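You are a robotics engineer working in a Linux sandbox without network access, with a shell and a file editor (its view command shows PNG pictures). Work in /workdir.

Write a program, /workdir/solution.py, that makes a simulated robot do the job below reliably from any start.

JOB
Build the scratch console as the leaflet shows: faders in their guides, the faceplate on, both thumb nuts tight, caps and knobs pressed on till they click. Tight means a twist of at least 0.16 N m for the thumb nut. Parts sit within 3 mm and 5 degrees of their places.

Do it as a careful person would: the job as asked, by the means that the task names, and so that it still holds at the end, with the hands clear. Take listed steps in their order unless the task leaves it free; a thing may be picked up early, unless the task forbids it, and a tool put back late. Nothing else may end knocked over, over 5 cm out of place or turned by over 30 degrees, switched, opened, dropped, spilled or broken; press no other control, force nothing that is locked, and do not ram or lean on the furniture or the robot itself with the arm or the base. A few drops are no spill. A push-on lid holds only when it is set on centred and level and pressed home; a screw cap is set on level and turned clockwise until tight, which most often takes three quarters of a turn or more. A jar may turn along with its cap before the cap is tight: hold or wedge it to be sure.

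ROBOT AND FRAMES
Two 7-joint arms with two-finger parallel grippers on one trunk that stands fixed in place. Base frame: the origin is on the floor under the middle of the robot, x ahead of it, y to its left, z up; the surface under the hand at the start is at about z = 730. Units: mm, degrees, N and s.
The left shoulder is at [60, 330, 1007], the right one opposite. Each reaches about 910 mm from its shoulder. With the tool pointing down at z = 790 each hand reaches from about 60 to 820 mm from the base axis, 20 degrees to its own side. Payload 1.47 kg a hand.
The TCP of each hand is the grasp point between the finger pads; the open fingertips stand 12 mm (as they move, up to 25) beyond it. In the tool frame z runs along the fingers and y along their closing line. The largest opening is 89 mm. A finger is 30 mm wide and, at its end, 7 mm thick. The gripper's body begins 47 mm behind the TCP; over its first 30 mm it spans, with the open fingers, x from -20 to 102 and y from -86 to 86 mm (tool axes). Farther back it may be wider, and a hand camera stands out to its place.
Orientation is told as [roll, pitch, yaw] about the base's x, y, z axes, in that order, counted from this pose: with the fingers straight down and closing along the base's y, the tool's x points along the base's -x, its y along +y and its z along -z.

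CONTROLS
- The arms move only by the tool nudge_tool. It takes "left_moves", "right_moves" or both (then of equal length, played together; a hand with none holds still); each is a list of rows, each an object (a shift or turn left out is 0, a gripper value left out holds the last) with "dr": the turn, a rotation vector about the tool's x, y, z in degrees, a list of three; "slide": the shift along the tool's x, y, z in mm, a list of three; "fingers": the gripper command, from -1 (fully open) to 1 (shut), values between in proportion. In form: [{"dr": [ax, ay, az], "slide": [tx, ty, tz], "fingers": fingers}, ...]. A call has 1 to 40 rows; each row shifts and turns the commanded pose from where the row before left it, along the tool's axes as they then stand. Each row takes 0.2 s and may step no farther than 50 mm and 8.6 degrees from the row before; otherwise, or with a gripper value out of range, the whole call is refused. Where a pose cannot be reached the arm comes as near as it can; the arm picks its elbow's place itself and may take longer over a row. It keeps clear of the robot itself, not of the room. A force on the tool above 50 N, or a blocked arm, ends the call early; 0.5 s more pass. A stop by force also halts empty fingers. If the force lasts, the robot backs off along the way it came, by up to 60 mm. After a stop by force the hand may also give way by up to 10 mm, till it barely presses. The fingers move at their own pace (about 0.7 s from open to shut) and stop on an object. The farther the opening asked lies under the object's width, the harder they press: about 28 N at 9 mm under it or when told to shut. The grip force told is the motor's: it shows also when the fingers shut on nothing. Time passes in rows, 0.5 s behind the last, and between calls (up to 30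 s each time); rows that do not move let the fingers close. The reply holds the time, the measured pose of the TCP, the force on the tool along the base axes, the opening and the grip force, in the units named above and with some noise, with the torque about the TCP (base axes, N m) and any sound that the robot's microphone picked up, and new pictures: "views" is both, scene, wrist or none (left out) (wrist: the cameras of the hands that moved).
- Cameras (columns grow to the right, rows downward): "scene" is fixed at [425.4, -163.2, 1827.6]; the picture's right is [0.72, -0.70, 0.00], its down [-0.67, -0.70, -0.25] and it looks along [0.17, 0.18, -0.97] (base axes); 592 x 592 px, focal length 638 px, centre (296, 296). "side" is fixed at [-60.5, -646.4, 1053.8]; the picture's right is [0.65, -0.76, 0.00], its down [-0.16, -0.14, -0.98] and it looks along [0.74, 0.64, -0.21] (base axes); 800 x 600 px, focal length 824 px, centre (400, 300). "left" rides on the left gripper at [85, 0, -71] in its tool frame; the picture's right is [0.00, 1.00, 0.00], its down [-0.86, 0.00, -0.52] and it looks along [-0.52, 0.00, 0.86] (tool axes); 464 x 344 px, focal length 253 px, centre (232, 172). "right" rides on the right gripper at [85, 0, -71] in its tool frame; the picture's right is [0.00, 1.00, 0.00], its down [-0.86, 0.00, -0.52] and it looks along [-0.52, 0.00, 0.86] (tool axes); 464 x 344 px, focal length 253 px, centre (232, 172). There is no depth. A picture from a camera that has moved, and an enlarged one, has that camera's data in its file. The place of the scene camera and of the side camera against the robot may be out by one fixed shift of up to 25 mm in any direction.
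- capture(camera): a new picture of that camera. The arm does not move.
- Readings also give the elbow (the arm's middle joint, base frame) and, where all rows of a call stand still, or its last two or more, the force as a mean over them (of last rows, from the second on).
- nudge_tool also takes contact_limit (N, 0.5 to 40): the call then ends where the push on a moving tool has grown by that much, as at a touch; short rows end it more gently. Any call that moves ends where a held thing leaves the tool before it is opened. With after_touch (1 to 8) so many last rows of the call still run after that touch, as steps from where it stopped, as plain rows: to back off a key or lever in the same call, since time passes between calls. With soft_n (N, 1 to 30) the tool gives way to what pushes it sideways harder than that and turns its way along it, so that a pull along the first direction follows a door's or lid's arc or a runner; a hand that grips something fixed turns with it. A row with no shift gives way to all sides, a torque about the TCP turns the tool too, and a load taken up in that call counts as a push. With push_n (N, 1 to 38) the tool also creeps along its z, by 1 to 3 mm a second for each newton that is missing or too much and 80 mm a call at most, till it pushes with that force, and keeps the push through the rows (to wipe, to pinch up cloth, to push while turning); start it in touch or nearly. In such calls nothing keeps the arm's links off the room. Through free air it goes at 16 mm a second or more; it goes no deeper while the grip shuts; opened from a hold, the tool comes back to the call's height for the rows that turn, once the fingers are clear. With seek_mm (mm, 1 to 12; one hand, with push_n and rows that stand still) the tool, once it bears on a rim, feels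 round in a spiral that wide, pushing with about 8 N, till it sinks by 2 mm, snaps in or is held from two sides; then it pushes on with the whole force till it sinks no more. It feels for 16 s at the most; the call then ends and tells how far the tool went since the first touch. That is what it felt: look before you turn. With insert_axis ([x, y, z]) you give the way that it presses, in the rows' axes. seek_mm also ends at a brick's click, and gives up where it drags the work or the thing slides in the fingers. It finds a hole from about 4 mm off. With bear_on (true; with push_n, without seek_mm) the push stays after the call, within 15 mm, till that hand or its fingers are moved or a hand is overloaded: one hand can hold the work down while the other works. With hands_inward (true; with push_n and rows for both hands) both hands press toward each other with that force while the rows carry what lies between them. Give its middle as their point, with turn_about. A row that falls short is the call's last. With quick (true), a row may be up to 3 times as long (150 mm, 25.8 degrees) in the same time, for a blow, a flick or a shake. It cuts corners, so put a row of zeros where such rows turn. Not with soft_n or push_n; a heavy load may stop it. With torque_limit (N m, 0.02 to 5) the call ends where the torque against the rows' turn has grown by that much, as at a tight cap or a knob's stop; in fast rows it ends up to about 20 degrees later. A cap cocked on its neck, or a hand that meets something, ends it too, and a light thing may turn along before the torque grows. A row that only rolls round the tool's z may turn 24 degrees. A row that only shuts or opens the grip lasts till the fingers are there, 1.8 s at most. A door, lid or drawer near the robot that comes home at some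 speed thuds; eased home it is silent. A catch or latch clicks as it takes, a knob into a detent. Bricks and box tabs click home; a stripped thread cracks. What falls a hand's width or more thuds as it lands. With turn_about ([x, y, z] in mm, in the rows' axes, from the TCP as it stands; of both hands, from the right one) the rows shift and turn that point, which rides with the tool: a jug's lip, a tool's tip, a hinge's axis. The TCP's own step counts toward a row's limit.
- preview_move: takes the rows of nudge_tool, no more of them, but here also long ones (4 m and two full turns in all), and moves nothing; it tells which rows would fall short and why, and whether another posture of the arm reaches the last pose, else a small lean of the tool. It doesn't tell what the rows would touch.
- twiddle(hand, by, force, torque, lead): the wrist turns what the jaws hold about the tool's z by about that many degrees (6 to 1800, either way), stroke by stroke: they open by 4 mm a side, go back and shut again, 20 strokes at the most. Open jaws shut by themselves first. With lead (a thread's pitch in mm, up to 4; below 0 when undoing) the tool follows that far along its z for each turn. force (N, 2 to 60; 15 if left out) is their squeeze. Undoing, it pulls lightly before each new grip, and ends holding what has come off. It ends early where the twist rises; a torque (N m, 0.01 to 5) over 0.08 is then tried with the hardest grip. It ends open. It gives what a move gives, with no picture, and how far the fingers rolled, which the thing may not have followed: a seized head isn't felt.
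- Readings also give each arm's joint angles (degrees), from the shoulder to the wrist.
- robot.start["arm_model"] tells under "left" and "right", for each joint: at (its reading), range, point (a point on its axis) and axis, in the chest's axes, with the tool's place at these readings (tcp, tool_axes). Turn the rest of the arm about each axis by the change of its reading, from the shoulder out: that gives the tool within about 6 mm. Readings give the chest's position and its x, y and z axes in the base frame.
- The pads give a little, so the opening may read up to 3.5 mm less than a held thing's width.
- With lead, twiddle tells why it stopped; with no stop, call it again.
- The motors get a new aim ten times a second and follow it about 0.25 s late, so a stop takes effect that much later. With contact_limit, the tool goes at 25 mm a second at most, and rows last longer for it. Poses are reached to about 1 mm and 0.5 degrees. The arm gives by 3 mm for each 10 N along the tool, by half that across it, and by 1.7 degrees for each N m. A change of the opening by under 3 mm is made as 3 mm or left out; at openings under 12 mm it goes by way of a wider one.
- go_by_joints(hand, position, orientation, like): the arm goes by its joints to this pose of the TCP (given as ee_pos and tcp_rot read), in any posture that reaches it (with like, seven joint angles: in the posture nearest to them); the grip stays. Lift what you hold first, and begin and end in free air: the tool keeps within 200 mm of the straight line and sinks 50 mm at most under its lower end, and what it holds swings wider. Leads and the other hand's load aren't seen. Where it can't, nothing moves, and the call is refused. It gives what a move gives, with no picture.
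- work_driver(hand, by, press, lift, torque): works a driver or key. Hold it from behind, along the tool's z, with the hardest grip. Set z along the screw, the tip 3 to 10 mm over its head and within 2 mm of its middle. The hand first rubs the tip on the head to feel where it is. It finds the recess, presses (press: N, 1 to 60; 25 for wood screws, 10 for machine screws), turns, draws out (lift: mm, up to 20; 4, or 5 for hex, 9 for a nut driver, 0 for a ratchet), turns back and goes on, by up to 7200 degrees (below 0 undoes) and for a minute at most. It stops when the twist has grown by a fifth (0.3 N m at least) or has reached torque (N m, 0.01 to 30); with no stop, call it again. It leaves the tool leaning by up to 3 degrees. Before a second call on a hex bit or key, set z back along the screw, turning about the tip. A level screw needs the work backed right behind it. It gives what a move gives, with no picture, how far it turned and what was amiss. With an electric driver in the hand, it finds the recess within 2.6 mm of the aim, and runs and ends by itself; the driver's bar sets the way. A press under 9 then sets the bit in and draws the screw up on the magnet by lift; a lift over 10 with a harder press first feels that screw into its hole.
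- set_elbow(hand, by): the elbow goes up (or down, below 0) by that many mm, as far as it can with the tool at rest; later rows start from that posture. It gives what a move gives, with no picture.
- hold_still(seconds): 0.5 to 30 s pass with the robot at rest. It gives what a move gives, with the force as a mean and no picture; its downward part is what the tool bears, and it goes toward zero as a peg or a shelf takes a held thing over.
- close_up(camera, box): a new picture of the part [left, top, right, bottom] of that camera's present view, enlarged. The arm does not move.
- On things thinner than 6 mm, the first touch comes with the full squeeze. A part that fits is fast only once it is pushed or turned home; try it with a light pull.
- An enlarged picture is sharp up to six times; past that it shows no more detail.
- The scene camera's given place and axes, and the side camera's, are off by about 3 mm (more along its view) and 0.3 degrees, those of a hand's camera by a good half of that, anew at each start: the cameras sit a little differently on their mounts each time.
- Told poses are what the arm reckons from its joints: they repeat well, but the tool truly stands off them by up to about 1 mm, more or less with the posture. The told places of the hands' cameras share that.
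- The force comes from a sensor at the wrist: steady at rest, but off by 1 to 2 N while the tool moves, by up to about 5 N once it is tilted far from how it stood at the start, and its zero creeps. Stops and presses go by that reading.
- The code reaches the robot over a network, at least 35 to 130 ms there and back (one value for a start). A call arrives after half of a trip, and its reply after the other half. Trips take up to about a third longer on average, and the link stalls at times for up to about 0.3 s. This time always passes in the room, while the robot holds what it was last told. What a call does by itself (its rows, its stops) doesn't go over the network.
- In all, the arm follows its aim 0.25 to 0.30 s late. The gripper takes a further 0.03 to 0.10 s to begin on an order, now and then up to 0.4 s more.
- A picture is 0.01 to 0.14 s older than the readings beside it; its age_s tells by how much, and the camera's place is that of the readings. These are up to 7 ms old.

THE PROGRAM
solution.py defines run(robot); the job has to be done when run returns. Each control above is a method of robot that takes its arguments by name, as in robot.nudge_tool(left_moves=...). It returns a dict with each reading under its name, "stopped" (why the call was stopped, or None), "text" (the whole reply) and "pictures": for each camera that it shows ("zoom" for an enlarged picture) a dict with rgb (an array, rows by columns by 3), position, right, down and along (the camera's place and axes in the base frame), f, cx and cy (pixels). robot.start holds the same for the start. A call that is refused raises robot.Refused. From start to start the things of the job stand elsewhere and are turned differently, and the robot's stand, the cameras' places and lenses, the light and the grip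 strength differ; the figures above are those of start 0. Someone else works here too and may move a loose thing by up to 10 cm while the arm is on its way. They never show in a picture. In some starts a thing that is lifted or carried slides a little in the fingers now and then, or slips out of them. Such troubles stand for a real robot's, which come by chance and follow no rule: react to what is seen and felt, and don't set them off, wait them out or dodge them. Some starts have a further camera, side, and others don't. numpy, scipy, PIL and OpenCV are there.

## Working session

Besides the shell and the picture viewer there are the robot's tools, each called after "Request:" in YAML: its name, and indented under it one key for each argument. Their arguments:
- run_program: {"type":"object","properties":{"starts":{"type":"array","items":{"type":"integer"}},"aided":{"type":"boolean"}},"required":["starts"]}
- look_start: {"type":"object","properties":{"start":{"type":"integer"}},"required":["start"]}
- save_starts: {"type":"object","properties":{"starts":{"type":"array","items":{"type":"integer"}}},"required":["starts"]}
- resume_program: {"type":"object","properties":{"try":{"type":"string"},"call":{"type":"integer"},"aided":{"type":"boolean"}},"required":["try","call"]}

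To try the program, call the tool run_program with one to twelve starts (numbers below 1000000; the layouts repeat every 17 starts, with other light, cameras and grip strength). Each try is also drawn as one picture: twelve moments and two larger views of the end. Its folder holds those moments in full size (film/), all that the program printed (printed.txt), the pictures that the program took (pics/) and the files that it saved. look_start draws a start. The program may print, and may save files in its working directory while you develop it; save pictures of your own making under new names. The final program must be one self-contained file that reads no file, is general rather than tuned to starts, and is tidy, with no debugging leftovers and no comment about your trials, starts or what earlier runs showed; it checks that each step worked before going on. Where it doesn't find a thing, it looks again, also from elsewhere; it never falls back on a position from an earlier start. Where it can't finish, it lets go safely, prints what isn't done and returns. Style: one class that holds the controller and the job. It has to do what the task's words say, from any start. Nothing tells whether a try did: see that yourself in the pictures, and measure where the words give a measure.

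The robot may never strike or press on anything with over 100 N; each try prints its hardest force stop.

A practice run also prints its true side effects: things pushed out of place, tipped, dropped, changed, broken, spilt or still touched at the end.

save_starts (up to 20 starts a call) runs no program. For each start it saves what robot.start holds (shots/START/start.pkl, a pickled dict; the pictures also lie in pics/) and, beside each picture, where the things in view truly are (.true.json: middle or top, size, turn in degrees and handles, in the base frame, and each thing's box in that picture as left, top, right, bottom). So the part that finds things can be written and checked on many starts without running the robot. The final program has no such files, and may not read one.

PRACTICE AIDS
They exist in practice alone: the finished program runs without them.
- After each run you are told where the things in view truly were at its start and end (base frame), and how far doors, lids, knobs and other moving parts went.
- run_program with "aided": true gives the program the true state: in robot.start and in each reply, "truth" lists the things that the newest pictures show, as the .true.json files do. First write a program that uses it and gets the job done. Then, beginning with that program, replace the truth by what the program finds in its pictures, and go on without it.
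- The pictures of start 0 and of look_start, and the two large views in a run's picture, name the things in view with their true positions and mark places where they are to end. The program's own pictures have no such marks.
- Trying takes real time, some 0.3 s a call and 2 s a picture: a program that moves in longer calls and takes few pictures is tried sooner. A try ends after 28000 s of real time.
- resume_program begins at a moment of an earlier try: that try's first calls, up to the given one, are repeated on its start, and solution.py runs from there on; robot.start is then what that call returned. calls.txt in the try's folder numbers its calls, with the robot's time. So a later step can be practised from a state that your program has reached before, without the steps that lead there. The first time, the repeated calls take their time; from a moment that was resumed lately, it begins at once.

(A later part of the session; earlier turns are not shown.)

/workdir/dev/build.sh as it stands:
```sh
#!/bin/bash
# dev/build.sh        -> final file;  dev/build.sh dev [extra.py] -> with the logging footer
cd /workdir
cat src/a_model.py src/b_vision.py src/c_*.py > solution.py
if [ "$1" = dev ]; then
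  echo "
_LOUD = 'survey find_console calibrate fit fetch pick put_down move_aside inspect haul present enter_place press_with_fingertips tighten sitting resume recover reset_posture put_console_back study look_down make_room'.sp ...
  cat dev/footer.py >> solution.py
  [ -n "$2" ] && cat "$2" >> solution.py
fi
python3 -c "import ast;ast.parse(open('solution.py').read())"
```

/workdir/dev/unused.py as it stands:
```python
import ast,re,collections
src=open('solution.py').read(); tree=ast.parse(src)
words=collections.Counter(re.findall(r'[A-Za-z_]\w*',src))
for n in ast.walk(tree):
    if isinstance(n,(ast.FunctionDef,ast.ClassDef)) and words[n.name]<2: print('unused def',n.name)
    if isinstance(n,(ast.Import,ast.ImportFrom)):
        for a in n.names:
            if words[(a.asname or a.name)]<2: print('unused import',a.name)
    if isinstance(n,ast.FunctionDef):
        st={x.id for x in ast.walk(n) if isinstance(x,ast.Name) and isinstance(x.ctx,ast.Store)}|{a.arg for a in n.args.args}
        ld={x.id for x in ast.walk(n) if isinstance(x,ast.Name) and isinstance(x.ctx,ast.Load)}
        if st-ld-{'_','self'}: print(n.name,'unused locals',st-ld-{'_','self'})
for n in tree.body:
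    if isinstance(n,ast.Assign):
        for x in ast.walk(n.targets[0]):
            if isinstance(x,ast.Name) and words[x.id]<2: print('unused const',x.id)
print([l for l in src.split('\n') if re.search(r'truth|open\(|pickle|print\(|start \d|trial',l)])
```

```bash
cd /workdir && cat src/b_vision.py
```

```text
# --------------------------------------------------------------------------------------- vision

def make_view(rgb, T, f, cx, cy, screens=()):
    """A picture from a camera at pose T; `screens` are things that may hide what is sought."""
    rgb = np.asarray(rgb, np.float32)
    view = SimpleNamespace(rgb=rgb, soft=cv2.GaussianBlur(np.sqrt(rgb + 10), (0, 0), 0.9), T=T,
                           f=f, centre=np.array([cx, cy]), screens=list(screens))
    view.screened = silhouette(view, screens, 1.0)
    return view


def project(view, points):
    local = (np.asarray(points, float) - view.T[:3, 3]) @ view.T[:3, :3]
    return view.centre + view.f * local[..., :2] / np.maximum(local[..., 2:], 1.0)


def rays(view, pixels):
    flat = (np.asarray(pixels, float) - view.centre) / view.f
    return np.concatenate([flat, np.ones_like(flat[..., :1])], -1) @ view.T[:3, :3].T


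def on_level(view, pixels, z):
    ray = rays(view, pixels)
    return view.T[:3, 3] + ray * (z - view.T[2, 3]) / np.minimum(ray[..., 2:], -1e-3)


def in_picture(view, pixels, margin=3):
    size = np.array(view.rgb.shape[1::-1])
    return np.all((pixels > margin) & (pixels < size - margin), -1)


def sample(image, pixels):
    pixels = (pixels - 0.5).astype(np.float32)
    return cv2.remap(image, pixels[..., 0], pixels[..., 1], cv2.INTER_LINEAR,
                     borderMode=cv2.BORDER_REPLICATE)


def hidden(points, eye, things, swell=0.0):
    """Which points have one of the things between them and the eye."""
    out = np.zeros(len(points), bool)
    for T, pieces in things:
        start = (points - T[:3, 3]) @ T[:3, :3]
        way = (eye - points) @ T[:3, :3] + 1e-9
        for p in solids(pieces):
            half = p.half - 0.25 - 0.45 * p.bevel + swell
            a, b = (p.centre - half - start) / way, (p.centre + half - start) / way
            near, far = np.maximum(np.minimum(a, b).max(1), 0), np.maximum(a, b).min(1)
            hit = (near < far) & (near < 0.8)
            if p.corner == p.half[0]:
                off, flat = (start - p.centre)[:, :2], way[:, :2]
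                closest = np.clip(-(off * flat).sum(1) / (flat ** 2).sum(1), near, far)
                hit &= np.hypot(*(off + closest[:, None] * flat).T) < half[0]
            out |= hit
    return out


def piece_edges(p, eye, step):
    """Points and directions of the edges that a piece shows to an eye in its frame."""
    flat, normal = outline(p, step)
    z0, z1 = p.centre[2] - p.half[2], p.centre[2] + p.half[2]
    ahead = ((eye[:2] - flat) * normal).sum(1)
    facing = ahead > 0
    along = np.c_[-normal[:, 1], normal[:, 0], 0 * ahead]
    if p.role in ('top', 'bottom', 'hole'):
        shown = np.full(len(flat), eye[2] < z0 if p.role == 'bottom' else eye[2] > z1)
        return np.c_[flat, np.where(facing, z1, z0)][shown], along[shown]
    points, directions = [], []
    for z, up in ((z1, 1), (z0, -1)):
        above = (eye[2] - z) * up
        shown = facing != (above > 0)
        slant = np.hypot(ahead, above)
        inward, down = p.bevel * (1 - abs(above) / slant), p.bevel * (1 - abs(ahead) / slant)
        points.append(np.c_[flat - normal * inward[:, None], z - up * down][shown])
        directions.append(along[shown])
    count = int((z1 - z0 - 2 * p.bevel) / step)
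    heights = z0 + p.bevel + (np.arange(count) + 0.5) * (z1 - z0 - 2 * p.bevel) / max(count, 1)
    for signs in itertools.product((-1, 1), repeat=2):
        core = p.centre[:2] + signs * (p.half[:2] - p.corner)
        sight = (eye[:2] - core) * signs
        if sight[0] * sight[1] < 0:
            spot = core + p.corner * abs(sight[::-1]) * signs / np.hypot(*sight)
            points.append(np.c_[np.tile(spot, (count, 1)), heights])
            directions.append(np.tile([0.0, 0, 1], (count, 1)))
    return np.concatenate(points), np.concatenate(directions)


def edges(pieces, T, view, step):
    """The edges of a thing at pose T that a view should show, in the base frame."""
    eye = view.T[:3, 3]
    found = [piece_edges(p, (eye - T[:3, 3]) @ T[:3, :3], step) for p in pieces
             if p.role != 'block']
    points = apply(T, np.concatenate([f[0] for f in found]))
    directions = np.concatenate([f[1] for f in found]) @ T[:3, :3].T
    shown = ~hidden(points, eye, [(T, pieces)]) & ~hidden(points, eye, view.screens, 1.0)
    return points[shown], directions[shown]


def match(view, points, directions, span):
    """Seeks each edge point in the picture, up to `span` mm to either side.

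    Gives the points in view, how far each lies from the edge that was found, the direction in
    which that is measured, and how plain that edge is (0 to 1).
    """
    pixels = project(view, points)
    tangent = project(view, points + 0.1 * directions) - pixels
    scale = np.maximum((points - view.T[:3, 3]) @ view.T[:3, 2], 1.0) / view.f
    length = np.hypot(*tangent.T)
    keep = in_picture(view, pixels) & (length * scale > 0.03)
    if not keep.any():
        return np.zeros((0, 3)), np.zeros(0), np.zeros((0, 3)), np.zeros(0)
    points, pixels, scale = points[keep], pixels[keep], scale[keep]
    tangent = tangent[keep] / length[keep, None]
    normal = tangent[:, ::-1] * (1, -1)
    reach = max(1.5, span / np.median(scale))
    steps = np.arange(-np.ceil(reach) - 1, np.ceil(reach) + 1.01, 0.5)
    line = pixels[:, None] + steps[:, None] * normal[:, None]
    profile = sum(sample(view.soft, line + k * tangent[:, None]) for k in (-1.5, 0, 1.5)) / 3
    slope = np.linalg.norm(profile[:, 2:] - profile[:, :-2], axis=2)
    peaks = slope[:, 1:-1] * (slope[:, 1:-1] >= slope[:, 2:]) * (slope[:, 1:-1] > slope[:, :-2])
    best = (np.sqrt(peaks) * np.exp(-(steps[2:-2] / reach) ** 2)).argmax(1)
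    rows = np.arange(len(best))
    a, b, c = (slope[rows, best + k] for k in range(3))
    offset = steps[best + 2] + np.clip(0.25 * (a - c) / np.minimum(a - 2 * b + c, -1e-6), -0.5, 0.5)
    found = pixels + offset[:, None] * normal
    across = np.cross(rays(view, found), rays(view, found + tangent))
    across /= np.linalg.norm(across, axis=1, keepdims=True)
    plain = np.clip(peaks[rows, best] / 0.25 - 0.5, 0, 1)
    return points, ((points - view.T[:3, 3]) * across).sum(1), across, plain


def grain(view, T):
    """The size of one pixel at a pose."""
    return distance(T, view.T) / view.f


def shows_end(view, T):
    """Whether a view shows enough of a part's top or bottom to tell the one from the other."""
    return abs((view.T - T)[:3, 3] @ T[:3, 2]) > 0.35 * distance(T, view.T)


def refine(views, pieces, T, freedom, spans, axes=np.eye(3), mount=None):
    """Fits a thing's pose to the edges in the views.

    `freedom` holds the likely size of its three shifts and three turns, along `axes`. With
    `mount`, the same for the camera's seat on the hand, that is fitted too and the views follow.
    Gives the pose and the change of the seat.
    """
    sigma = np.r_[freedom, np.zeros(6) if mount is None else mount] + 1e-6
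    total, seat = np.zeros(12), np.eye(4)
    for span in spans:
        rows, gaps, weights = [], [], []
        middle = apply(T, pieces[0].centre)
        for view in views:
            size = grain(view, T)
            points, gap, across, plain = match(view, *edges(pieces, T, view, 4 * size), span)
            eye, camera = view.T[:3, 3], view.T[:3, :3]
            rows.append(np.c_[across @ axes, np.radians(np.cross(points - middle, across)) @ axes,
                              -across @ camera,
                              -np.radians(np.cross(points - eye, across)) @ camera])
            gaps.append(gap)
            weights.append(plain)
        rows, gaps, weights = (np.concatenate(a) for a in (rows, gaps, weights))
        change = np.zeros(12)
        for width in (span, span / 2, span / 3, span / 4, span / 4):
            w = weights / (width ** 2 + (gaps + rows @ change) ** 2) / 10
            change = -np.linalg.solve(rows.T * w @ rows + np.diag(sigma ** -2),
                                      rows.T * w @ gaps + total / sigma ** 2)
        total += change
        T = pose(*middle + axes @ change[:3]) @ turn(*axes @ change[3:6]) @ pose(*-middle) @ T
        if mount is not None:
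            move = pose(*change[6:9]) @ turn(*change[9:])
            seat = seat @ move
            for view in views:
                view.T = view.T @ move
    return T, seat


def support(views, pieces, T):
    """The share of a thing's edges that the views bear out, and the length of its edges in view."""
    good = length = 0.0
    for view in views:
        size = grain(view, T)
        slack = max(0.55, 0.8 * size)
        _, gap, _, plain = match(view, *edges(pieces, T, view, 3 * size), 2 * slack)
        good += 3 * size * (plain * np.exp(-(gap / slack) ** 4)).sum()
        length += 3 * size * len(gap)
    return good / max(length, 1e-6), length


def search(view, pieces, rest, period, centre, radius):
    """The likeliest poses of a thing that rests as `rest` within `radius` of `centre`."""
    size = np.linalg.norm(pieces[0].half[:2]) + pieces[0].half[2]
    cell = max(size / 30, 1.2 * grain(view, pose(*centre)))
    reach, rim = int(radius / cell), int((1.4 * size + 25) / cell)
    middle = centre + apply(rest, pieces[0].centre) + (0, 0, abs(rest[2, :3]) @ pieces[0].half)
    top = middle[2]
    ticks = np.arange(-reach - rim, reach + rim + 1) * cell
    grid = middle + np.stack(np.meshgrid(ticks, ticks, [0.0], indexing='ij'), -1)[:, :, 0]
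    pixels = project(view, grid)
    blur = 0.5 * cell / grain(view, pose(*middle))
    flat = sample(cv2.GaussianBlur(view.soft, (0, 0), blur), pixels)
    gx, gy = np.gradient(flat, axis=(0, 1))
    shown = in_picture(view, pixels, 0) & (sample(view.screened.astype(np.float32), pixels) == 0)
    answers = []
    for angle in np.radians(np.arange(12) * 15):
        across = np.linalg.norm(gx * np.cos(angle) + gy * np.sin(angle), axis=2)
        along = np.linalg.norm(gy * np.cos(angle) - gx * np.sin(angle), axis=2)
        answer = np.maximum(across - 2 * along, 0)
        answer = cv2.dilate((answer / (answer + 0.3)).astype(np.float32), np.ones((2, 2)))
        answers.append(np.where(shown, answer - 0.35, np.float32(0)))
    windows = sliding_window_view(np.array(answers), (2 * reach + 1,) * 2, axis=(1, 2))
    bare = SimpleNamespace(T=view.T, screens=[])
    found = []
    for yaw in np.arange(0, max(period, 1), min(15, np.degrees(2.5 * cell / size))):
        points, directions = edges(pieces, pose(*centre, yaw) @ rest, bare, 2.5 * cell)
        spots = on_level(view, project(view, points), top)
        ahead = on_level(view, project(view, points + 0.1 * directions), top) - spots
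        slots = np.round(np.degrees(np.arctan2(ahead[:, 1], ahead[:, 0])) / 15 + 6).astype(int) % 12
        i, j = np.clip(np.round((spots - middle)[:, :2] / cell).astype(int) + rim, 0, 2 * rim).T
        votes = windows[slots, i, j].sum(0)
        best = np.unravel_index(votes.argmax(), votes.shape)
        shift = (np.array(best) - reach - 0.5) * cell
        found.append((votes[best] * cell, pose(*centre + np.r_[shift, 0], yaw) @ rest))
    return sorted(found, key=lambda f: -f[0]), cell


def fit_pose(views, pieces, T, freedom, spans, axes=np.eye(3)):
    """A fitted pose with the share of its edges that is borne out, and its merit as a find."""
    T, _ = refine(views, pieces, T, freedom, spans, axes)
    share, length = support(views, pieces, T)
    return SimpleNamespace(T=T, share=share, merit=(share - 0.5) * length)


def fit_level(view, pieces, T, span, period=360):
    """Fits a thing that rests on a level surface."""
    spans = np.geomspace(span, max(0.5, 0.6 * grain(view, T)), 5)
    rise = pieces[0].half.max() / 50
    return fit_pose([view], pieces, T, (30, 30, rise, 0, 0, 20 if period else 0), spans)


def fit_tilted(views, pieces, guesses):
    """Free fits of a thing that may lean on others: from guesses, then tipped, then rolled."""
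    size = np.linalg.norm(pieces[0].half)
    tip = min(35, 2400 / size)

    def fit(T, change=(0, 0, 0)):
        centre = apply(T, pieces[0].centre)
        return fit_pose(views, pieces, pose(*centre) @ turn(*change) @ pose(*-centre) @ T,
                        (10, 10, 10, 15, 15, 15), np.geomspace(2 + size / 6, 0.7, 10))

    fits = sorted(map(fit, guesses), key=lambda found: -found.merit)
    fits += [fit(found.T, tip * unit(side)) for found in fits[:4] for side in range(0, 360, 60)]
    fits.sort(key=lambda found: -found.merit)
    return fits + [fit(found.T, roll * found.T[:3, 0]) for found in fits[:4]
                   for roll in range(45, 360, 45)]


def locate(view, pieces, rests, centre, radius):
    """Fits of a thing that rests within `radius` of `centre` on a level surface, best first."""
    fits = []
    for rest, period in rests:
        guesses, cell = search(view, pieces, rest, period, centre, radius)
        tried = []
        for _, T in guesses[:12]:
            if len(tried) < 2 and all(angle_between(T, other) > 40 for other in tried):
                tried.append(T)
                fits.append(fit_level(view, pieces, T, 3 * cell, period))
    return sorted(fits, key=lambda fit: -fit.merit)


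def polygon_mask(view, points):
    mask = np.zeros(view.rgb.shape[:2], np.uint8)
    pixels = np.clip(project(view, points) - 0.5, -20000, 20000).round().astype(np.int32)
    return cv2.fillConvexPoly(mask, cv2.convexHull(pixels), 1) > 0


def silhouette(view, things, swell=0.0):
    """The pixels that the things cover."""
    mask = np.zeros(view.rgb.shape[:2], bool)
    for T, pieces in things:
        for p in solids(pieces):
            core, rim = p.half[:2] - p.corner, p.corner + swell
            ring = np.array([np.sign(u) * core + rim * u for u in
                             (unit(angle)[:2] for angle in np.arange(15, 360, 30))])
            points = apply(T, np.concatenate([np.c_[ring, np.full(12, side * (p.half[2] + swell))]
                                              for side in (-1, 1)]) + p.centre)
            if ((points - view.T[:3, 3]) @ view.T[:3, 2]).min() > 5:
                mask |= polygon_mask(view, points)
    return mask


def tones(view):
    """The redness, yellowness and brightness of each pixel, on a log scale."""
    red, green, blue = np.log(cv2.GaussianBlur(view.rgb, (0, 0), 0.8) + 8).transpose(2, 0, 1)
    return np.dstack([red - green, green - blue, green])


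def wood_tone(view):
    tone = tones(view)
    return np.median(tone[np.all(tone > (0.0, 0.15, np.log(50)), -1)], axis=0)


def bare_table(view, wood):
    """Which pixels show the table: those that are smooth and have the tone of its `wood`."""
    red, yellow, bright = (tones(view) - wood).transpose(2, 0, 1)
    kernel = np.ones((3, 3), np.uint8)
    fine = cv2.GaussianBlur(np.log(view.rgb[..., 1] + 8), (0, 0), 0.5)
    rough = cv2.morphologyEx(fine, cv2.MORPH_GRADIENT, kernel) > 0.3
    return opened((abs(red) < 0.06) & (abs(yellow) < 0.14) & (bright > -1.0) & ~rough, 3)


def is_board(tone):
    """Which pixels show the green circuit board, by their tone counted from that of the wood."""
    return (tone[..., 0] < -0.4) & (tone[..., 1] > -0.3)


def has_colours_of(kind, view, wood, T):
    """Whether the view shows the colours of a kind of part where one at pose T would be."""
    tone = tones(view) - wood
    shape = silhouette(view, [(T, SHAPES[kind])]) & ~view.screened
    rim = silhouette(view, [(T, SHAPES[kind])], 8.0) & ~shape & ~view.screened
    inner = tone[shape]
    if (len(inner) < 20 or bare_table(view, wood)[shape].mean() > 0.6
            or is_board(inner).mean() > 0.35):
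        return False
    red, yellow = inner[:, 0] + 0.11, inner[:, 1] + 0.37
    hue = np.degrees(np.arctan2(yellow, red))[(np.hypot(red, yellow) > 0.6) | (red > 0.35)]
    counts = np.r_[np.histogram(hue, (-25, 25, 62, 100))[0], (yellow < -0.25).sum()]
    if counts.max() > 0.12 * len(inner):
        return kind == ('crossfader cap', 'master knob', 'thumb nut', 'crossfader')[counts.argmax()]
    around = np.median(tone[rim, 2]) if rim.any() else 0.0
    dark, light = np.percentile(inner[:, 2], (15, 70)) - around
    return {'filter knob': dark < -0.5, 'channel cap': light > -0.75, 'crossfader': T[2, 2] > 0.8,
            'channel fader': True, 'faceplate': True}.get(kind, False)


def recognise(view, wood, kinds, centre, radius, wanted=()):
    """The part of one of these kinds that best explains the edges and colours near a point.

    The `wanted` kinds get the benefit of the doubt.
    """
    fits = [SimpleNamespace(kind=kind, **vars(fit)) for kind in kinds
            for fit in locate(view, SHAPES[kind], RESTS[kind], centre, radius) if fit.share > 0.62]
    fits.sort(key=lambda fit: -fit.merit * (1.25 if fit.kind in wanted else 1))
    return next((fit for fit in fits if has_colours_of(fit.kind, view, wood, fit.T)), None)


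def patches(view, mask):
    """The patches of a mask as they lie on the table: middle, area, radius, and whether whole."""
    mask = opened(mask, 3).astype(np.uint8)
    screened = cv2.dilate(view.screened.astype(np.uint8), np.ones((5, 5), np.uint8))
    for contour in cv2.findContours(mask, cv2.RETR_EXTERNAL, cv2.CHAIN_APPROX_NONE)[0]:
        columns, rows = contour[:, 0].T
        pixels = contour[:, 0] + 0.5
        points = on_level(view, pixels, TABLE + 12)[:, :2].astype(np.float32)
        centre, radius = cv2.minEnclosingCircle(points)
        yield SimpleNamespace(
            centre=np.r_[centre, TABLE], area=cv2.contourArea(points), radius=radius,
            whole=in_picture(view, pixels).all() and not screened[rows, columns].any())


def opened(mask, size):
    kernel = np.ones((size, size), np.uint8)
    return cv2.morphologyEx(mask.astype(np.uint8), cv2.MORPH_OPEN, kernel) > 0


def largest(mask):
    """The largest connected region of a mask."""
    count, labels, stats, _ = cv2.connectedComponentsWithStats(mask.astype(np.uint8))
    return labels == 1 + stats[1:, cv2.CC_STAT_AREA].argmax() if count > 1 else mask


def map_room(views, things, behind):
    """The table's outline and the fixed things round it, from views in which wood is marked.

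    What covers the table beyond x = `behind`, and is none of the `things`, is the leaflet.
    """
    grid = np.stack(np.meshgrid(np.arange(100, 1200, 4), np.arange(-900, 900, 4), [TABLE],
                                indexing='ij'), -1)[:, :, 0]
    seen, wood = np.zeros((2,) + grid.shape[:2], bool)
    for view in views:
        pixels = project(view, grid)
        covered = view.screened | silhouette(view, things, 8.0)
        shown = in_picture(view, pixels) & (sample(covered.astype(np.float32), pixels) == 0)
        seen |= shown
        wood |= shown & (sample(view.wood.astype(np.float32), pixels) > 0.5)
    hull = cv2.convexHull(np.argwhere(opened(wood, 9))[:, ::-1].astype(np.int32))
    table = grid[hull[:, 0, 1], hull[:, 0, 0], :2].astype(np.float32)
    low, high = table.min(0), table.max(0)
    room = [(pose(z=TABLE), [piece('block', 0, 0, 3000, 3000, -100, GRAZE - MARGIN),
                             piece('block', 0, low[1] - 250, 3000, 100, 0, 1000),
                             piece('block', high[0] + 200, 0, 100, 3000, 0, 1000)])]
    inside = cv2.fillConvexPoly(np.zeros(wood.shape, np.uint8), hull, 1) > 0
    covered = largest(opened(inside & seen & ~wood & (grid[..., 0] > behind), 7))
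    columns = np.flatnonzero(covered.any(0))
    if len(columns) > 25:
        front = grid[covered.argmax(0)[columns], columns]
        depths = {yaw: front @ unit(yaw) for yaw in range(-45, 46)}
        feet = {yaw: front[depth < np.percentile(depth, 5) + 6] for yaw, depth in depths.items()}
        yaw = max(feet, key=lambda yaw: len(feet[yaw]) - 0.01 * abs(yaw))
        foot = feet[yaw]
        half = np.ptp(foot @ unit(yaw + 90)) / 2
        room.append((pose(*(foot[0] + foot[-1]) / 2, yaw) @ turn(y=17),
                     [piece('block', 60, 0, 63, max(half, 420 - half) + 5, -10, 275)]))
    return table, room
```

```bash
cd /workdir && dev/build.sh && wc -l solution.py && tail -5 solution.py && python3 dev/unused.py; awk 'length>100' solution.py; grep -n -i "truth\|open(\|pickle\|debug\|print(" solution.py; cp -r src tmp/src_030
```

```text
1897 solution.py
        self.attempt(self.travel, self.parking())


def run(robot):
    Console(robot).build()
unused def run
unused def __init__
["            print(f'Stopped: {trouble}. Not fitted:',", "            print('The console is built, but could not be slid back to where it stood.')", "            print('The console is built.')"]
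1887:            print(f'Stopped: {trouble}. Not fitted:',
1890:            print('The console is built, but could not be slid back to where it stood.')
1892:            print('The console is built.')
```

Request:
run_program:
  starts: [107,108,109,110,111,112,113,114,115,116,117,118]
  aided: false

```text
start 107: the program ran to its end; ended at 11915 s after 3735 calls; force stops 0; side effects: none; picture: runs/030_start107/film.png
truly, at the start (base frame, mm): channel fader middle [727.0, -284.0, 751.0], turned -71.0 degrees; channel fader middle [610.0, -296.0, 751.0], turned -85.0 degrees; crossfader middle [477.0, -227.0, 751.0], turned 22.0 degrees; faceplate middle [638.0, 292.0, 740.0], turned 171.0 degrees; channel fader cap middle [486.0, 79.0, 736.0], turned 75.0 degrees; channel fader cap middle [737.0, -149.0, 736.0], turned -43.0 degrees; crossfader cap middle [568.0, -240.0, 736.0], turned 167.0 degrees; thumb nut middle [546.0, -346.0, 739.0], turned -116.0 degrees; thumb nut middle [491.0, -531.0, 739.0], turned -35.0 degrees; filter knob middle [568.0, -510.0, 740.0], turned -66.0 degrees; master knob middle [414.0, -222.0, 740.0], turned -131.0 degrees; filter knob middle [614.0, -386.0, 740.0], turned -139.0 degrees; console chassis middle [580.0, -50.0, 773.0], turned -90.0 degrees
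truly, at the end (base frame, mm): channel fader middle [572.0, -105.0, 794.0], turned 90.0 degrees; channel fader middle [572.0, 5.0, 794.0], turned -90.0 degrees; crossfader middle [496.0, -50.0, 794.0], turned 180.0 degrees; faceplate middle [580.0, -50.0, 806.0], turned -90.0 degrees; channel fader cap middle [200.0, 74.0, 739.0], turned 56.0 degrees; channel fader cap middle [737.0, -149.0, 736.0], turned -43.0 degrees; crossfader cap middle [568.0, -240.0, 736.0], turned 167.0 degrees; thumb nut middle [475.0, 30.0, 807.0], turned -95.0 degrees; thumb nut middle [685.0, -130.0, 807.0], turned -20.0 degrees; filter knob middle [568.0, -510.0, 740.0], turned -66.0 degrees; master knob middle [414.0, -222.0, 740.0], turned -131.0 degrees; filter knob middle [614.0, -386.0, 740.0], turned -139.0 degrees
Stopped: the channel cap could not be taken. Not fitted: channel cap, channel cap, crossfader cap, filter knob, master knob, filter knob

start 108: the program ran to its end; ended at 1332 s after 594 calls; force stops 0; side effects: none; picture: runs/030_start108/film.png
truly, at the start (base frame, mm): channel fader middle [676.0, -455.0, 751.0], turned 74.0 degrees; channel fader middle [725.0, -328.0, 751.0], turned 45.0 degrees; crossfader middle [715.0, -527.0, 751.0], turned 69.0 degrees; faceplate middle [635.0, 250.0, 740.0], turned 19.0 degrees; channel fader cap middle [557.0, -215.0, 736.0], turned -65.0 degrees; channel fader cap middle [391.0, -300.0, 736.0], turned -173.0 degrees; crossfader cap middle [470.0, -417.0, 736.0], turned -170.0 degrees; thumb nut middle [578.0, -367.0, 739.0], turned 84.0 degrees; thumb nut middle [570.0, -322.0, 739.0], turned 161.0 degrees; filter knob middle [558.0, -266.0, 740.0], turned -160.0 degrees; master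 knob middle [338.0, -178.0, 740.0], turned 49.0 degrees; filter knob middle [504.0, -491.0, 740.0], turned -128.0 degrees; console chassis middle [630.0, -50.0, 773.0], turned -90.0 degrees; console leaflet middle [916.0, -54.0, 863.0], turned -99.0 degrees
truly, at the end (base frame, mm): channel fader middle [621.0, 4.0, 794.0], turned 90.0 degrees; channel fader middle [621.0, -105.0, 794.0], turned 90.0 degrees; crossfader middle [545.0, -51.0, 794.0], turned -180.0 degrees; faceplate middle [629.0, -51.0, 806.0], turned -90.0 degrees; channel fader cap middle [621.0, -105.0, 812.0], turned -90.0 degrees; channel fader cap middle [621.0, 4.0, 812.0], turned -89.0 degrees; crossfader cap middle [545.0, -51.0, 812.0], turned 0.0 degrees; thumb nut middle [524.0, 29.0, 807.0], turned 107.0 degrees; thumb nut middle [734.0, -130.0, 807.0], turned -168.0 degrees; filter knob middle [707.0, -98.0, 811.0], turned -175.0 degrees; master knob middle [707.0, -50.0, 811.0], turned 50.0 degrees; filter knob middle [707.0, -2.0, 811.0], turned -81.0 degrees
The console is built.

start 109: the program ran to its end; ended at 1162 s after 513 calls; force stops 0; side effects: none; picture: runs/030_start109/film.png
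truly, at the start (base frame, mm): channel fader middle [791.0, -77.0, 751.0], turned -102.0 degrees; channel fader middle [670.0, -84.0, 751.0], turned -26.0 degrees; crossfader middle [671.0, -178.0, 751.0], turned 117.0 degrees; faceplate middle [689.0, 437.0, 740.0], turned -128.0 degrees; channel fader cap middle [563.0, -220.0, 736.0], turned -97.0 degrees; channel fader cap middle [558.0, -277.0, 736.0], turned -10.0 degrees; crossfader cap middle [407.0, 51.0, 736.0], turned 110.0 degrees; thumb nut middle [727.0, -246.0, 739.0], turned 2.0 degrees; thumb nut middle [533.0, -64.0, 739.0], turned -72.0 degrees; filter knob middle [759.0, -174.0, 740.0], turned -142.0 degrees; master knob middle [811.0, -198.0, 740.0], turned -150.0 degrees; filter knob middle [594.0, -71.0, 740.0], turned -178.0 degrees; console chassis middle [680.0, 100.0, 773.0], turned -90.0 degrees
truly, at the end (base frame, mm): channel fader middle [668.0, 45.0, 794.0], turned -91.0 degrees; channel fader middle [671.0, 154.0, 794.0], turned -91.0 degrees; crossfader middle [594.0, 101.0, 794.0], turned 178.0 degrees; faceplate middle [678.0, 100.0, 806.0], turned -91.0 degrees; channel fader cap middle [671.0, 154.0, 812.0], turned -91.0 degrees; channel fader cap middle [668.0, 45.0, 812.0], turned -91.0 degrees; crossfader cap middle [594.0, 101.0, 812.0], turned 178.0 degrees; thumb nut middle [575.0, 182.0, 807.0], turned 38.0 degrees; thumb nut middle [781.0, 17.0, 807.0], turned -115.0 degrees; filter knob middle [755.0, 49.0, 811.0], turned -69.0 degrees; master knob middle [756.0, 97.0, 811.0], turned -123.0 degrees; filter knob middle [757.0, 145.0, 811.0], turned -180.0 degrees
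The console is built.

start 110: the program ran to its end; ended at 1189 s after 544 calls; force stops 0; side effects: none; picture: runs/030_start110/film.png
truly, at the start (base frame, mm): channel fader middle [724.0, -421.0, 751.0], turned 145.0 degrees; channel fader middle [730.0, -199.0, 751.0], turned -72.0 degrees; crossfader middle [482.0, -548.0, 751.0], turned -90.0 degrees; faceplate middle [580.0, 287.0, 740.0], turned 56.0 degrees; channel fader cap middle [519.0, 89.0, 736.0], turned -54.0 degrees; channel fader cap middle [450.0, -301.0, 736.0], turned -114.0 degrees; crossfader cap middle [520.0, -250.0, 736.0], turned 70.0 degrees; thumb nut middle [286.0, -97.0, 739.0], turned -44.0 degrees; thumb nut middle [394.0, -254.0, 739.0], turned -23.0 degrees; filter knob middle [652.0, -244.0, 740.0], turned 25.0 degrees; master knob middle [402.0, -166.0, 740.0], turned -118.0 degrees; filter knob middle [475.0, -218.0, 740.0], turned 164.0 degrees; console chassis middle [580.0, -50.0, 773.0], turned -90.0 degrees
truly, at the end (base frame, mm): channel fader middle [572.0, 5.0, 794.0], turned 90.0 degrees; crossfader middle [496.0, -50.0, 794.0], turned 0.0 degrees; faceplate middle [580.0, -49.0, 806.0], turned -90.0 degrees; channel fader cap middle [572.0, -104.0, 812.0], turned -89.0 degrees; channel fader cap middle [572.0, 5.0, 812.0], turned -89.0 degrees; crossfader cap middle [496.0, -50.0, 812.0], turned -179.0 degrees; thumb nut middle [685.0, -130.0, 807.0], turned -102.0 degrees; thumb nut middle [475.0, 30.0, 807.0], turned -26.0 degrees; filter knob middle [658.0, -98.0, 811.0], turned 10.0 degrees; master knob middle [658.0, -50.0, 811.0], turned -110.0 degrees; filter knob middle [658.0, -2.0, 811.0], turned 169.0 degrees
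The console is built.

start 111: the program ran to its end; ended at 1150 s after 521 calls; force stops 0; side effects: none; picture: runs/030_start111/film.png
truly, at the start (base frame, mm): channel fader middle [425.0, -326.0, 751.0], turned 134.0 degrees; channel fader middle [534.0, -412.0, 751.0], turned -46.0 degrees; crossfader middle [631.0, -349.0, 751.0], turned 44.0 degrees; faceplate middle [389.0, 192.0, 740.0], turned 84.0 degrees; channel fader cap middle [456.0, -479.0, 736.0], turned 55.0 degrees; channel fader cap middle [520.0, -272.0, 736.0], turned -55.0 degrees; crossfader cap middle [612.0, -519.0, 736.0], turned -168.0 degrees; thumb nut middle [398.0, -121.0, 739.0], turned -134.0 degrees; thumb nut middle [449.0, -251.0, 739.0], turned -24.0 degrees; filter knob middle [416.0, -29.0, 740.0], turned 37.0 degrees; master knob middle [617.0, -476.0, 740.0], turned -114.0 degrees; filter knob middle [782.0, -290.0, 740.0], turned -87.0 degrees; console chassis middle [580.0, -50.0, 773.0], turned -90.0 degrees
truly, at the end (base frame, mm): channel fader middle [572.0, 5.0, 794.0], turned 90.0 degrees; channel fader middle [572.0, -105.0, 794.0], turned -90.0 degrees; crossfader middle [496.0, -50.0, 794.0], turned 180.0 degrees; faceplate middle [580.0, -50.0, 806.0], turned -90.0 degrees; channel fader cap middle [572.0, 5.0, 812.0], turned 90.0 degrees; channel fader cap middle [572.0, -105.0, 812.0], turned -90.0 degrees; crossfader cap middle [496.0, -50.0, 812.0], turned -180.0 degrees; thumb nut middle [685.0, -130.0, 807.0], turned -177.0 degrees; thumb nut middle [475.0, 30.0, 807.0], turned -21.0 degrees; filter knob middle [658.0, -2.0, 811.0], turned 52.0 degrees; master knob middle [658.0, -50.0, 811.0], turned -77.0 degrees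; filter knob middle [658.0, -98.0, 811.0], turned -140.0 degrees
The console is built.

start 112: the program ran to its end; ended at 1223 s after 559 calls; force stops 0; side effects: none; picture: runs/030_start112/film.png
truly, at the start (base frame, mm): channel fader middle [688.0, -108.0, 751.0], turned 140.0 degrees; channel fader middle [640.0, -300.0, 751.0], turned 65.0 degrees; crossfader middle [379.0, -322.0, 751.0], turned -172.0 degrees; faceplate middle [484.0, 337.0, 740.0], turned -11.0 degrees; channel fader cap middle [589.0, -136.0, 736.0], turned -128.0 degrees; channel fader cap middle [697.0, -187.0, 736.0], turned 58.0 degrees; crossfader cap middle [487.0, -120.0, 736.0], turned 103.0 degrees; thumb nut middle [638.0, -215.0, 739.0], turned 126.0 degrees; thumb nut middle [554.0, -206.0, 739.0], turned 27.0 degrees; filter knob middle [541.0, -126.0, 740.0], turned -61.0 degrees; master knob middle [422.0, -207.0, 740.0], turned 44.0 degrees; filter knob middle [558.0, -262.0, 740.0], turned -101.0 degrees; console chassis middle [580.0, 50.0, 773.0], turned -90.0 degrees
truly, at the end (base frame, mm): channel fader middle [570.0, -4.0, 794.0], turned 91.0 degrees; channel fader middle [568.0, 105.0, 794.0], turned 91.0 degrees; crossfader middle [494.0, 49.0, 794.0], turned 1.0 degrees; faceplate middle [578.0, 50.0, 806.0], turned -89.0 degrees; channel fader cap middle [568.0, 105.0, 812.0], turned -89.0 degrees; channel fader cap middle [570.0, -4.0, 812.0], turned -89.0 degrees; crossfader cap middle [494.0, 49.0, 812.0], turned -179.0 degrees; thumb nut middle [471.0, 129.0, 807.0], turned 42.0 degrees; thumb nut middle [684.0, -27.0, 807.0], turned 18.0 degrees; filter knob middle [657.0, 4.0, 811.0], turned -103.0 degrees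; master knob middle [656.0, 52.0, 811.0], turned 60.0 degrees; filter knob middle [655.0, 100.0, 811.0], turned -66.0 degrees
The console is built.

start 113: the program ran to its end; ended at 1207 s after 532 calls; force stops 0; side effects: none; picture: runs/030_start113/film.png
truly, at the start (base frame, mm): channel fader middle [508.0, -68.0, 751.0], turned 178.0 degrees; channel fader middle [614.0, -209.0, 751.0], turned 109.0 degrees; crossfader middle [730.0, -321.0, 751.0], turned 134.0 degrees; faceplate middle [589.0, 449.0, 740.0], turned -57.0 degrees; channel fader cap middle [718.0, -191.0, 736.0], turned 36.0 degrees; channel fader cap middle [567.0, -114.0, 736.0], turned 71.0 degrees; crossfader cap middle [424.0, 132.0, 736.0], turned 67.0 degrees; thumb nut middle [413.0, 2.0, 739.0], turned 108.0 degrees; thumb nut middle [701.0, -94.0, 739.0], turned -72.0 degrees; filter knob middle [797.0, 26.0, 740.0], turned 166.0 degrees; master knob middle [521.0, -305.0, 740.0], turned -50.0 degrees; filter knob middle [748.0, -51.0, 740.0], turned 118.0 degrees; console chassis middle [630.0, 100.0, 773.0], turned -90.0 degrees
truly, at the end (base frame, mm): channel fader middle [622.0, 154.0, 794.0], turned 88.0 degrees; channel fader middle [619.0, 45.0, 794.0], turned 88.0 degrees; crossfader middle [545.0, 101.0, 794.0], turned 178.0 degrees; faceplate middle [629.0, 99.0, 806.0], turned -92.0 degrees; channel fader cap middle [619.0, 45.0, 812.0], turned 88.0 degrees; channel fader cap middle [622.0, 154.0, 812.0], turned 88.0 degrees; crossfader cap middle [545.0, 101.0, 812.0], turned 179.0 degrees; thumb nut middle [732.0, 16.0, 807.0], turned 65.0 degrees; thumb nut middle [526.0, 182.0, 807.0], turned -53.0 degrees; filter knob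 middle [705.0, 49.0, 811.0], turned 58.0 degrees; master knob middle [707.0, 97.0, 811.0], turned -6.0 degrees; filter knob middle [708.0, 145.0, 811.0], turned 148.0 degrees
The console is built.

start 114: the program ran to its end; ended at 1110 s after 470 calls; force stops 0; side effects: none; picture: runs/030_start114/film.png
truly, at the start (base frame, mm): channel fader middle [645.0, -194.0, 751.0], turned 66.0 degrees; channel fader middle [644.0, -450.0, 751.0], turned -14.0 degrees; crossfader middle [671.0, -334.0, 751.0], turned -39.0 degrees; faceplate middle [561.0, 328.0, 740.0], turned -154.0 degrees; channel fader cap middle [535.0, -140.0, 736.0], turned 154.0 degrees; channel fader cap middle [531.0, -268.0, 736.0], turned 51.0 degrees; crossfader cap middle [592.0, -267.0, 736.0], turned 131.0 degrees; thumb nut middle [570.0, -219.0, 739.0], turned -156.0 degrees; thumb nut middle [404.0, -221.0, 739.0], turned -126.0 degrees; filter knob middle [512.0, -218.0, 740.0], turned 90.0 degrees; master knob middle [418.0, -6.0, 740.0], turned 4.0 degrees; filter knob middle [475.0, -429.0, 740.0], turned -8.0 degrees; console chassis middle [580.0, 0.0, 773.0], turned -90.0 degrees
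truly, at the end (base frame, mm): channel fader middle [570.0, -54.0, 794.0], turned 91.0 degrees; channel fader middle [569.0, 56.0, 794.0], turned -89.0 degrees; crossfader middle [494.0, 0.0, 794.0], turned 1.0 degrees; faceplate middle [577.0, 1.0, 806.0], turned -89.0 degrees; channel fader cap middle [570.0, -54.0, 812.0], turned 92.0 degrees; channel fader cap middle [569.0, 56.0, 812.0], turned 91.0 degrees; crossfader cap middle [494.0, 0.0, 812.0], turned -179.0 degrees; thumb nut middle [472.0, 79.0, 807.0], turned -147.0 degrees; thumb nut middle [684.0, -78.0, 807.0], turned 106.0 degrees; filter knob middle [656.0, -46.0, 811.0], turned 61.0 degrees; master knob middle [656.0, 2.0, 811.0], turned 5.0 degrees; filter knob middle [655.0, 50.0, 811.0], turned 41.0 degrees
The console is built.

start 115: the program ran to its end; ended at 1120 s after 477 calls; force stops 0; side effects: none; picture: runs/030_start115/film.png
truly, at the start (base frame, mm): channel fader middle [778.0, -310.0, 751.0], turned 7.0 degrees; channel fader middle [649.0, -276.0, 751.0], turned 138.0 degrees; crossfader middle [542.0, -427.0, 751.0], turned 109.0 degrees; faceplate middle [559.0, 298.0, 740.0], turned -98.0 degrees; channel fader cap middle [583.0, -137.0, 736.0], turned -24.0 degrees; channel fader cap middle [609.0, -181.0, 736.0], turned 8.0 degrees; crossfader cap middle [564.0, -341.0, 736.0], turned 10.0 degrees; thumb nut middle [837.0, -358.0, 739.0], turned -46.0 degrees; thumb nut middle [544.0, -255.0, 739.0], turned 176.0 degrees; filter knob middle [511.0, -145.0, 740.0], turned 66.0 degrees; master knob middle [425.0, -94.0, 740.0], turned -22.0 degrees; filter knob middle [652.0, -177.0, 740.0], turned -62.0 degrees; console chassis middle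 [630.0, 0.0, 773.0], turned -90.0 degrees
truly, at the end (base frame, mm): channel fader middle [623.0, -53.0, 794.0], turned 91.0 degrees; channel fader middle [620.0, 56.0, 794.0], turned 91.0 degrees; crossfader middle [546.0, 0.0, 794.0], turned -179.0 degrees; faceplate middle [629.0, 1.0, 806.0], turned -89.0 degrees; channel fader cap middle [620.0, 56.0, 812.0], turned -88.0 degrees; channel fader cap middle [623.0, -53.0, 812.0], turned -88.0 degrees; crossfader cap middle [546.0, 0.0, 812.0], turned -177.0 degrees; thumb nut middle [523.0, 80.0, 807.0], turned -54.0 degrees; thumb nut middle [737.0, -76.0, 807.0], turned 91.0 degrees; filter knob middle [707.0, 52.0, 811.0], turned 24.0 degrees; master knob middle [708.0, 4.0, 811.0], turned -11.0 degrees; filter knob middle [709.0, -44.0, 811.0], turned -89.0 degrees
The console is built.

start 116: the program ran to its end; ended at 1120 s after 502 calls; force stops 0; side effects: none; picture: runs/030_start116/film.png
truly, at the start (base frame, mm): channel fader middle [634.0, -181.0, 751.0], turned 175.0 degrees; channel fader middle [756.0, -258.0, 751.0], turned -111.0 degrees; crossfader middle [691.0, -388.0, 751.0], turned 5.0 degrees; faceplate middle [705.0, 289.0, 740.0], turned 127.0 degrees; channel fader cap middle [567.0, -234.0, 736.0], turned -91.0 degrees; channel fader cap middle [868.0, -198.0, 736.0], turned 78.0 degrees; crossfader cap middle [676.0, -276.0, 736.0], turned 54.0 degrees; thumb nut middle [766.0, -145.0, 739.0], turned 106.0 degrees; thumb nut middle [614.0, -291.0, 739.0], turned 94.0 degrees; filter knob middle [744.0, -316.0, 740.0], turned -139.0 degrees; master knob middle [854.0, -103.0, 740.0], turned 28.0 degrees; filter knob middle [447.0, -234.0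, 740.0], turned -158.0 degrees; console chassis middle [680.0, 0.0, 773.0], turned -90.0 degrees
truly, at the end (base frame, mm): channel fader middle [674.0, 54.0, 794.0], turned 90.0 degrees; channel fader middle [673.0, -55.0, 794.0], turned -90.0 degrees; crossfader middle [598.0, 0.0, 794.0], turned 180.0 degrees; faceplate middle [682.0, 0.0, 806.0], turned -90.0 degrees; channel fader cap middle [674.0, 54.0, 812.0], turned -90.0 degrees; channel fader cap middle [673.0, -55.0, 812.0], turned 90.0 degrees; crossfader cap middle [598.0, 0.0, 812.0], turned 0.0 degrees; thumb nut middle [577.0, 80.0, 807.0], turned 84.0 degrees; thumb nut middle [786.0, -81.0, 807.0], turned 84.0 degrees; filter knob middle [759.0, -49.0, 811.0], turned -151.0 degrees; master knob middle [760.0, -1.0, 811.0], turned -15.0 degrees; filter knob middle [760.0, 47.0, 811.0], turned -142.0 degrees
The console is built.

start 117: the program ran to its end; ended at 1231 s after 538 calls; force stops 0; side effects: none; picture: runs/030_start117/film.png
truly, at the start (base frame, mm): channel fader middle [459.0, -155.0, 751.0], turned 57.0 degrees; channel fader middle [612.0, -87.0, 751.0], turned 90.0 degrees; crossfader middle [362.0, -118.0, 751.0], turned 140.0 degrees; faceplate middle [588.0, 352.0, 740.0], turned -147.0 degrees; channel fader cap middle [694.0, -185.0, 736.0], turned -54.0 degrees; channel fader cap middle [412.0, -259.0, 736.0], turned 158.0 degrees; crossfader cap middle [434.0, -96.0, 736.0], turned -95.0 degrees; thumb nut middle [487.0, -304.0, 739.0], turned 1.0 degrees; thumb nut middle [529.0, -257.0, 739.0], turned 117.0 degrees; filter knob middle [356.0, -286.0, 740.0], turned 40.0 degrees; master knob middle [611.0, -399.0, 740.0], turned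 112.0 degrees; filter knob middle [517.0, -81.0, 740.0], turned -159.0 degrees; console chassis middle [580.0, 50.0, 773.0], turned -90.0 degrees
truly, at the end (base frame, mm): channel fader middle [571.0, 104.0, 794.0], turned 89.0 degrees; crossfader middle [495.0, 51.0, 794.0], turned 179.0 degrees; faceplate middle [579.0, 49.0, 806.0], turned -91.0 degrees; channel fader cap middle [570.0, -5.0, 812.0], turned -92.0 degrees; channel fader cap middle [571.0, 104.0, 812.0], turned -90.0 degrees; crossfader cap middle [495.0, 51.0, 812.0], turned -1.0 degrees; thumb nut middle [683.0, -32.0, 807.0], turned 5.0 degrees; thumb nut middle [475.0, 131.0, 807.0], turned 136.0 degrees; filter knob middle [658.0, 96.0, 811.0], turned 70.0 degrees; master knob middle [657.0, 48.0, 811.0], turned 157.0 degrees; filter knob middle [656.0, 0.0, 811.0], turned 152.0 degrees
The console is built.

start 118: the program ran to its end; ended at 1187 s after 524 calls; force stops 0; side effects: none; picture: runs/030_start118/film.png
truly, at the start (base frame, mm): channel fader middle [449.0, -94.0, 751.0], turned -100.0 degrees; channel fader middle [588.0, -163.0, 751.0], turned 119.0 degrees; crossfader middle [381.0, -326.0, 751.0], turned -89.0 degrees; faceplate middle [613.0, 391.0, 740.0], turned -99.0 degrees; channel fader cap middle [688.0, -83.0, 736.0], turned 7.0 degrees; channel fader cap middle [716.0, -175.0, 736.0], turned -137.0 degrees; crossfader cap middle [668.0, -315.0, 736.0], turned 174.0 degrees; thumb nut middle [468.0, -316.0, 739.0], turned -145.0 degrees; thumb nut middle [653.0, -232.0, 739.0], turned 100.0 degrees; filter knob middle [348.0, -203.0, 740.0], turned 115.0 degrees; master knob middle [627.0, -100.0, 740.0], turned -79.0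 degrees; filter knob middle [544.0, -219.0, 740.0], turned 1.0 degrees; console chassis middle [580.0, 50.0, 773.0], turned -90.0 degrees
truly, at the end (base frame, mm): channel fader middle [568.0, 106.0, 794.0], turned -88.0 degrees; channel fader middle [572.0, -3.0, 794.0], turned 92.0 degrees; crossfader middle [495.0, 49.0, 794.0], turned 2.0 degrees; faceplate middle [578.0, 52.0, 806.0], turned -88.0 degrees; channel fader cap middle [568.0, 106.0, 812.0], turned -88.0 degrees; crossfader cap middle [495.0, 49.0, 812.0], turned 2.0 degrees; thumb nut middle [686.0, -25.0, 807.0], turned -139.0 degrees; thumb nut middle [471.0, 128.0, 807.0], turned 125.0 degrees; filter knob middle [655.0, 102.0, 811.0], turned 133.0 degrees; master knob middle [657.0, 54.0, 811.0], turned -102.0 degrees; filter knob middle [658.0, 6.0, 811.0], turned -27.0 degrees
The console is built.
```

View /workdir/runs/030_start107/film.png

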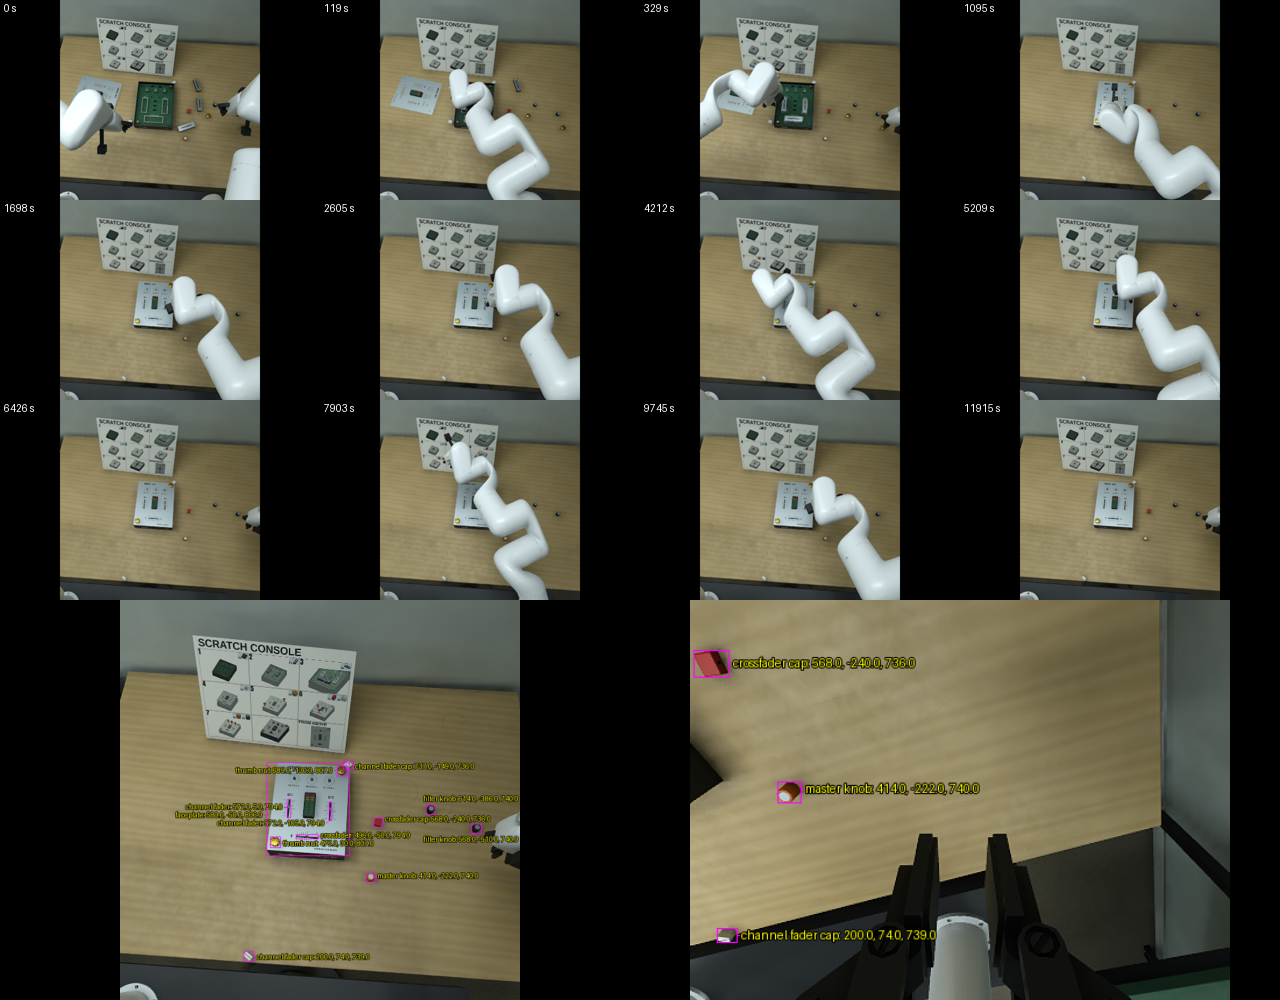

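```bash
cd /workdir && ls runs/030_start107 && ls runs/030_start107/pics | wc -l && head -3 runs/030_start107/calls.txt | cut -c1-400 && grep -n -i "thud\|left the tool\|stopped" runs/030_start107/calls.txt | cut -c1-250 | head -40
```

```text
calls.txt
film
film.png
pics
printed.txt
solution.py
3328
1 3.6 s go_by_joints
2 7.5 s go_by_joints
3 9.1 s nudge_tool
```

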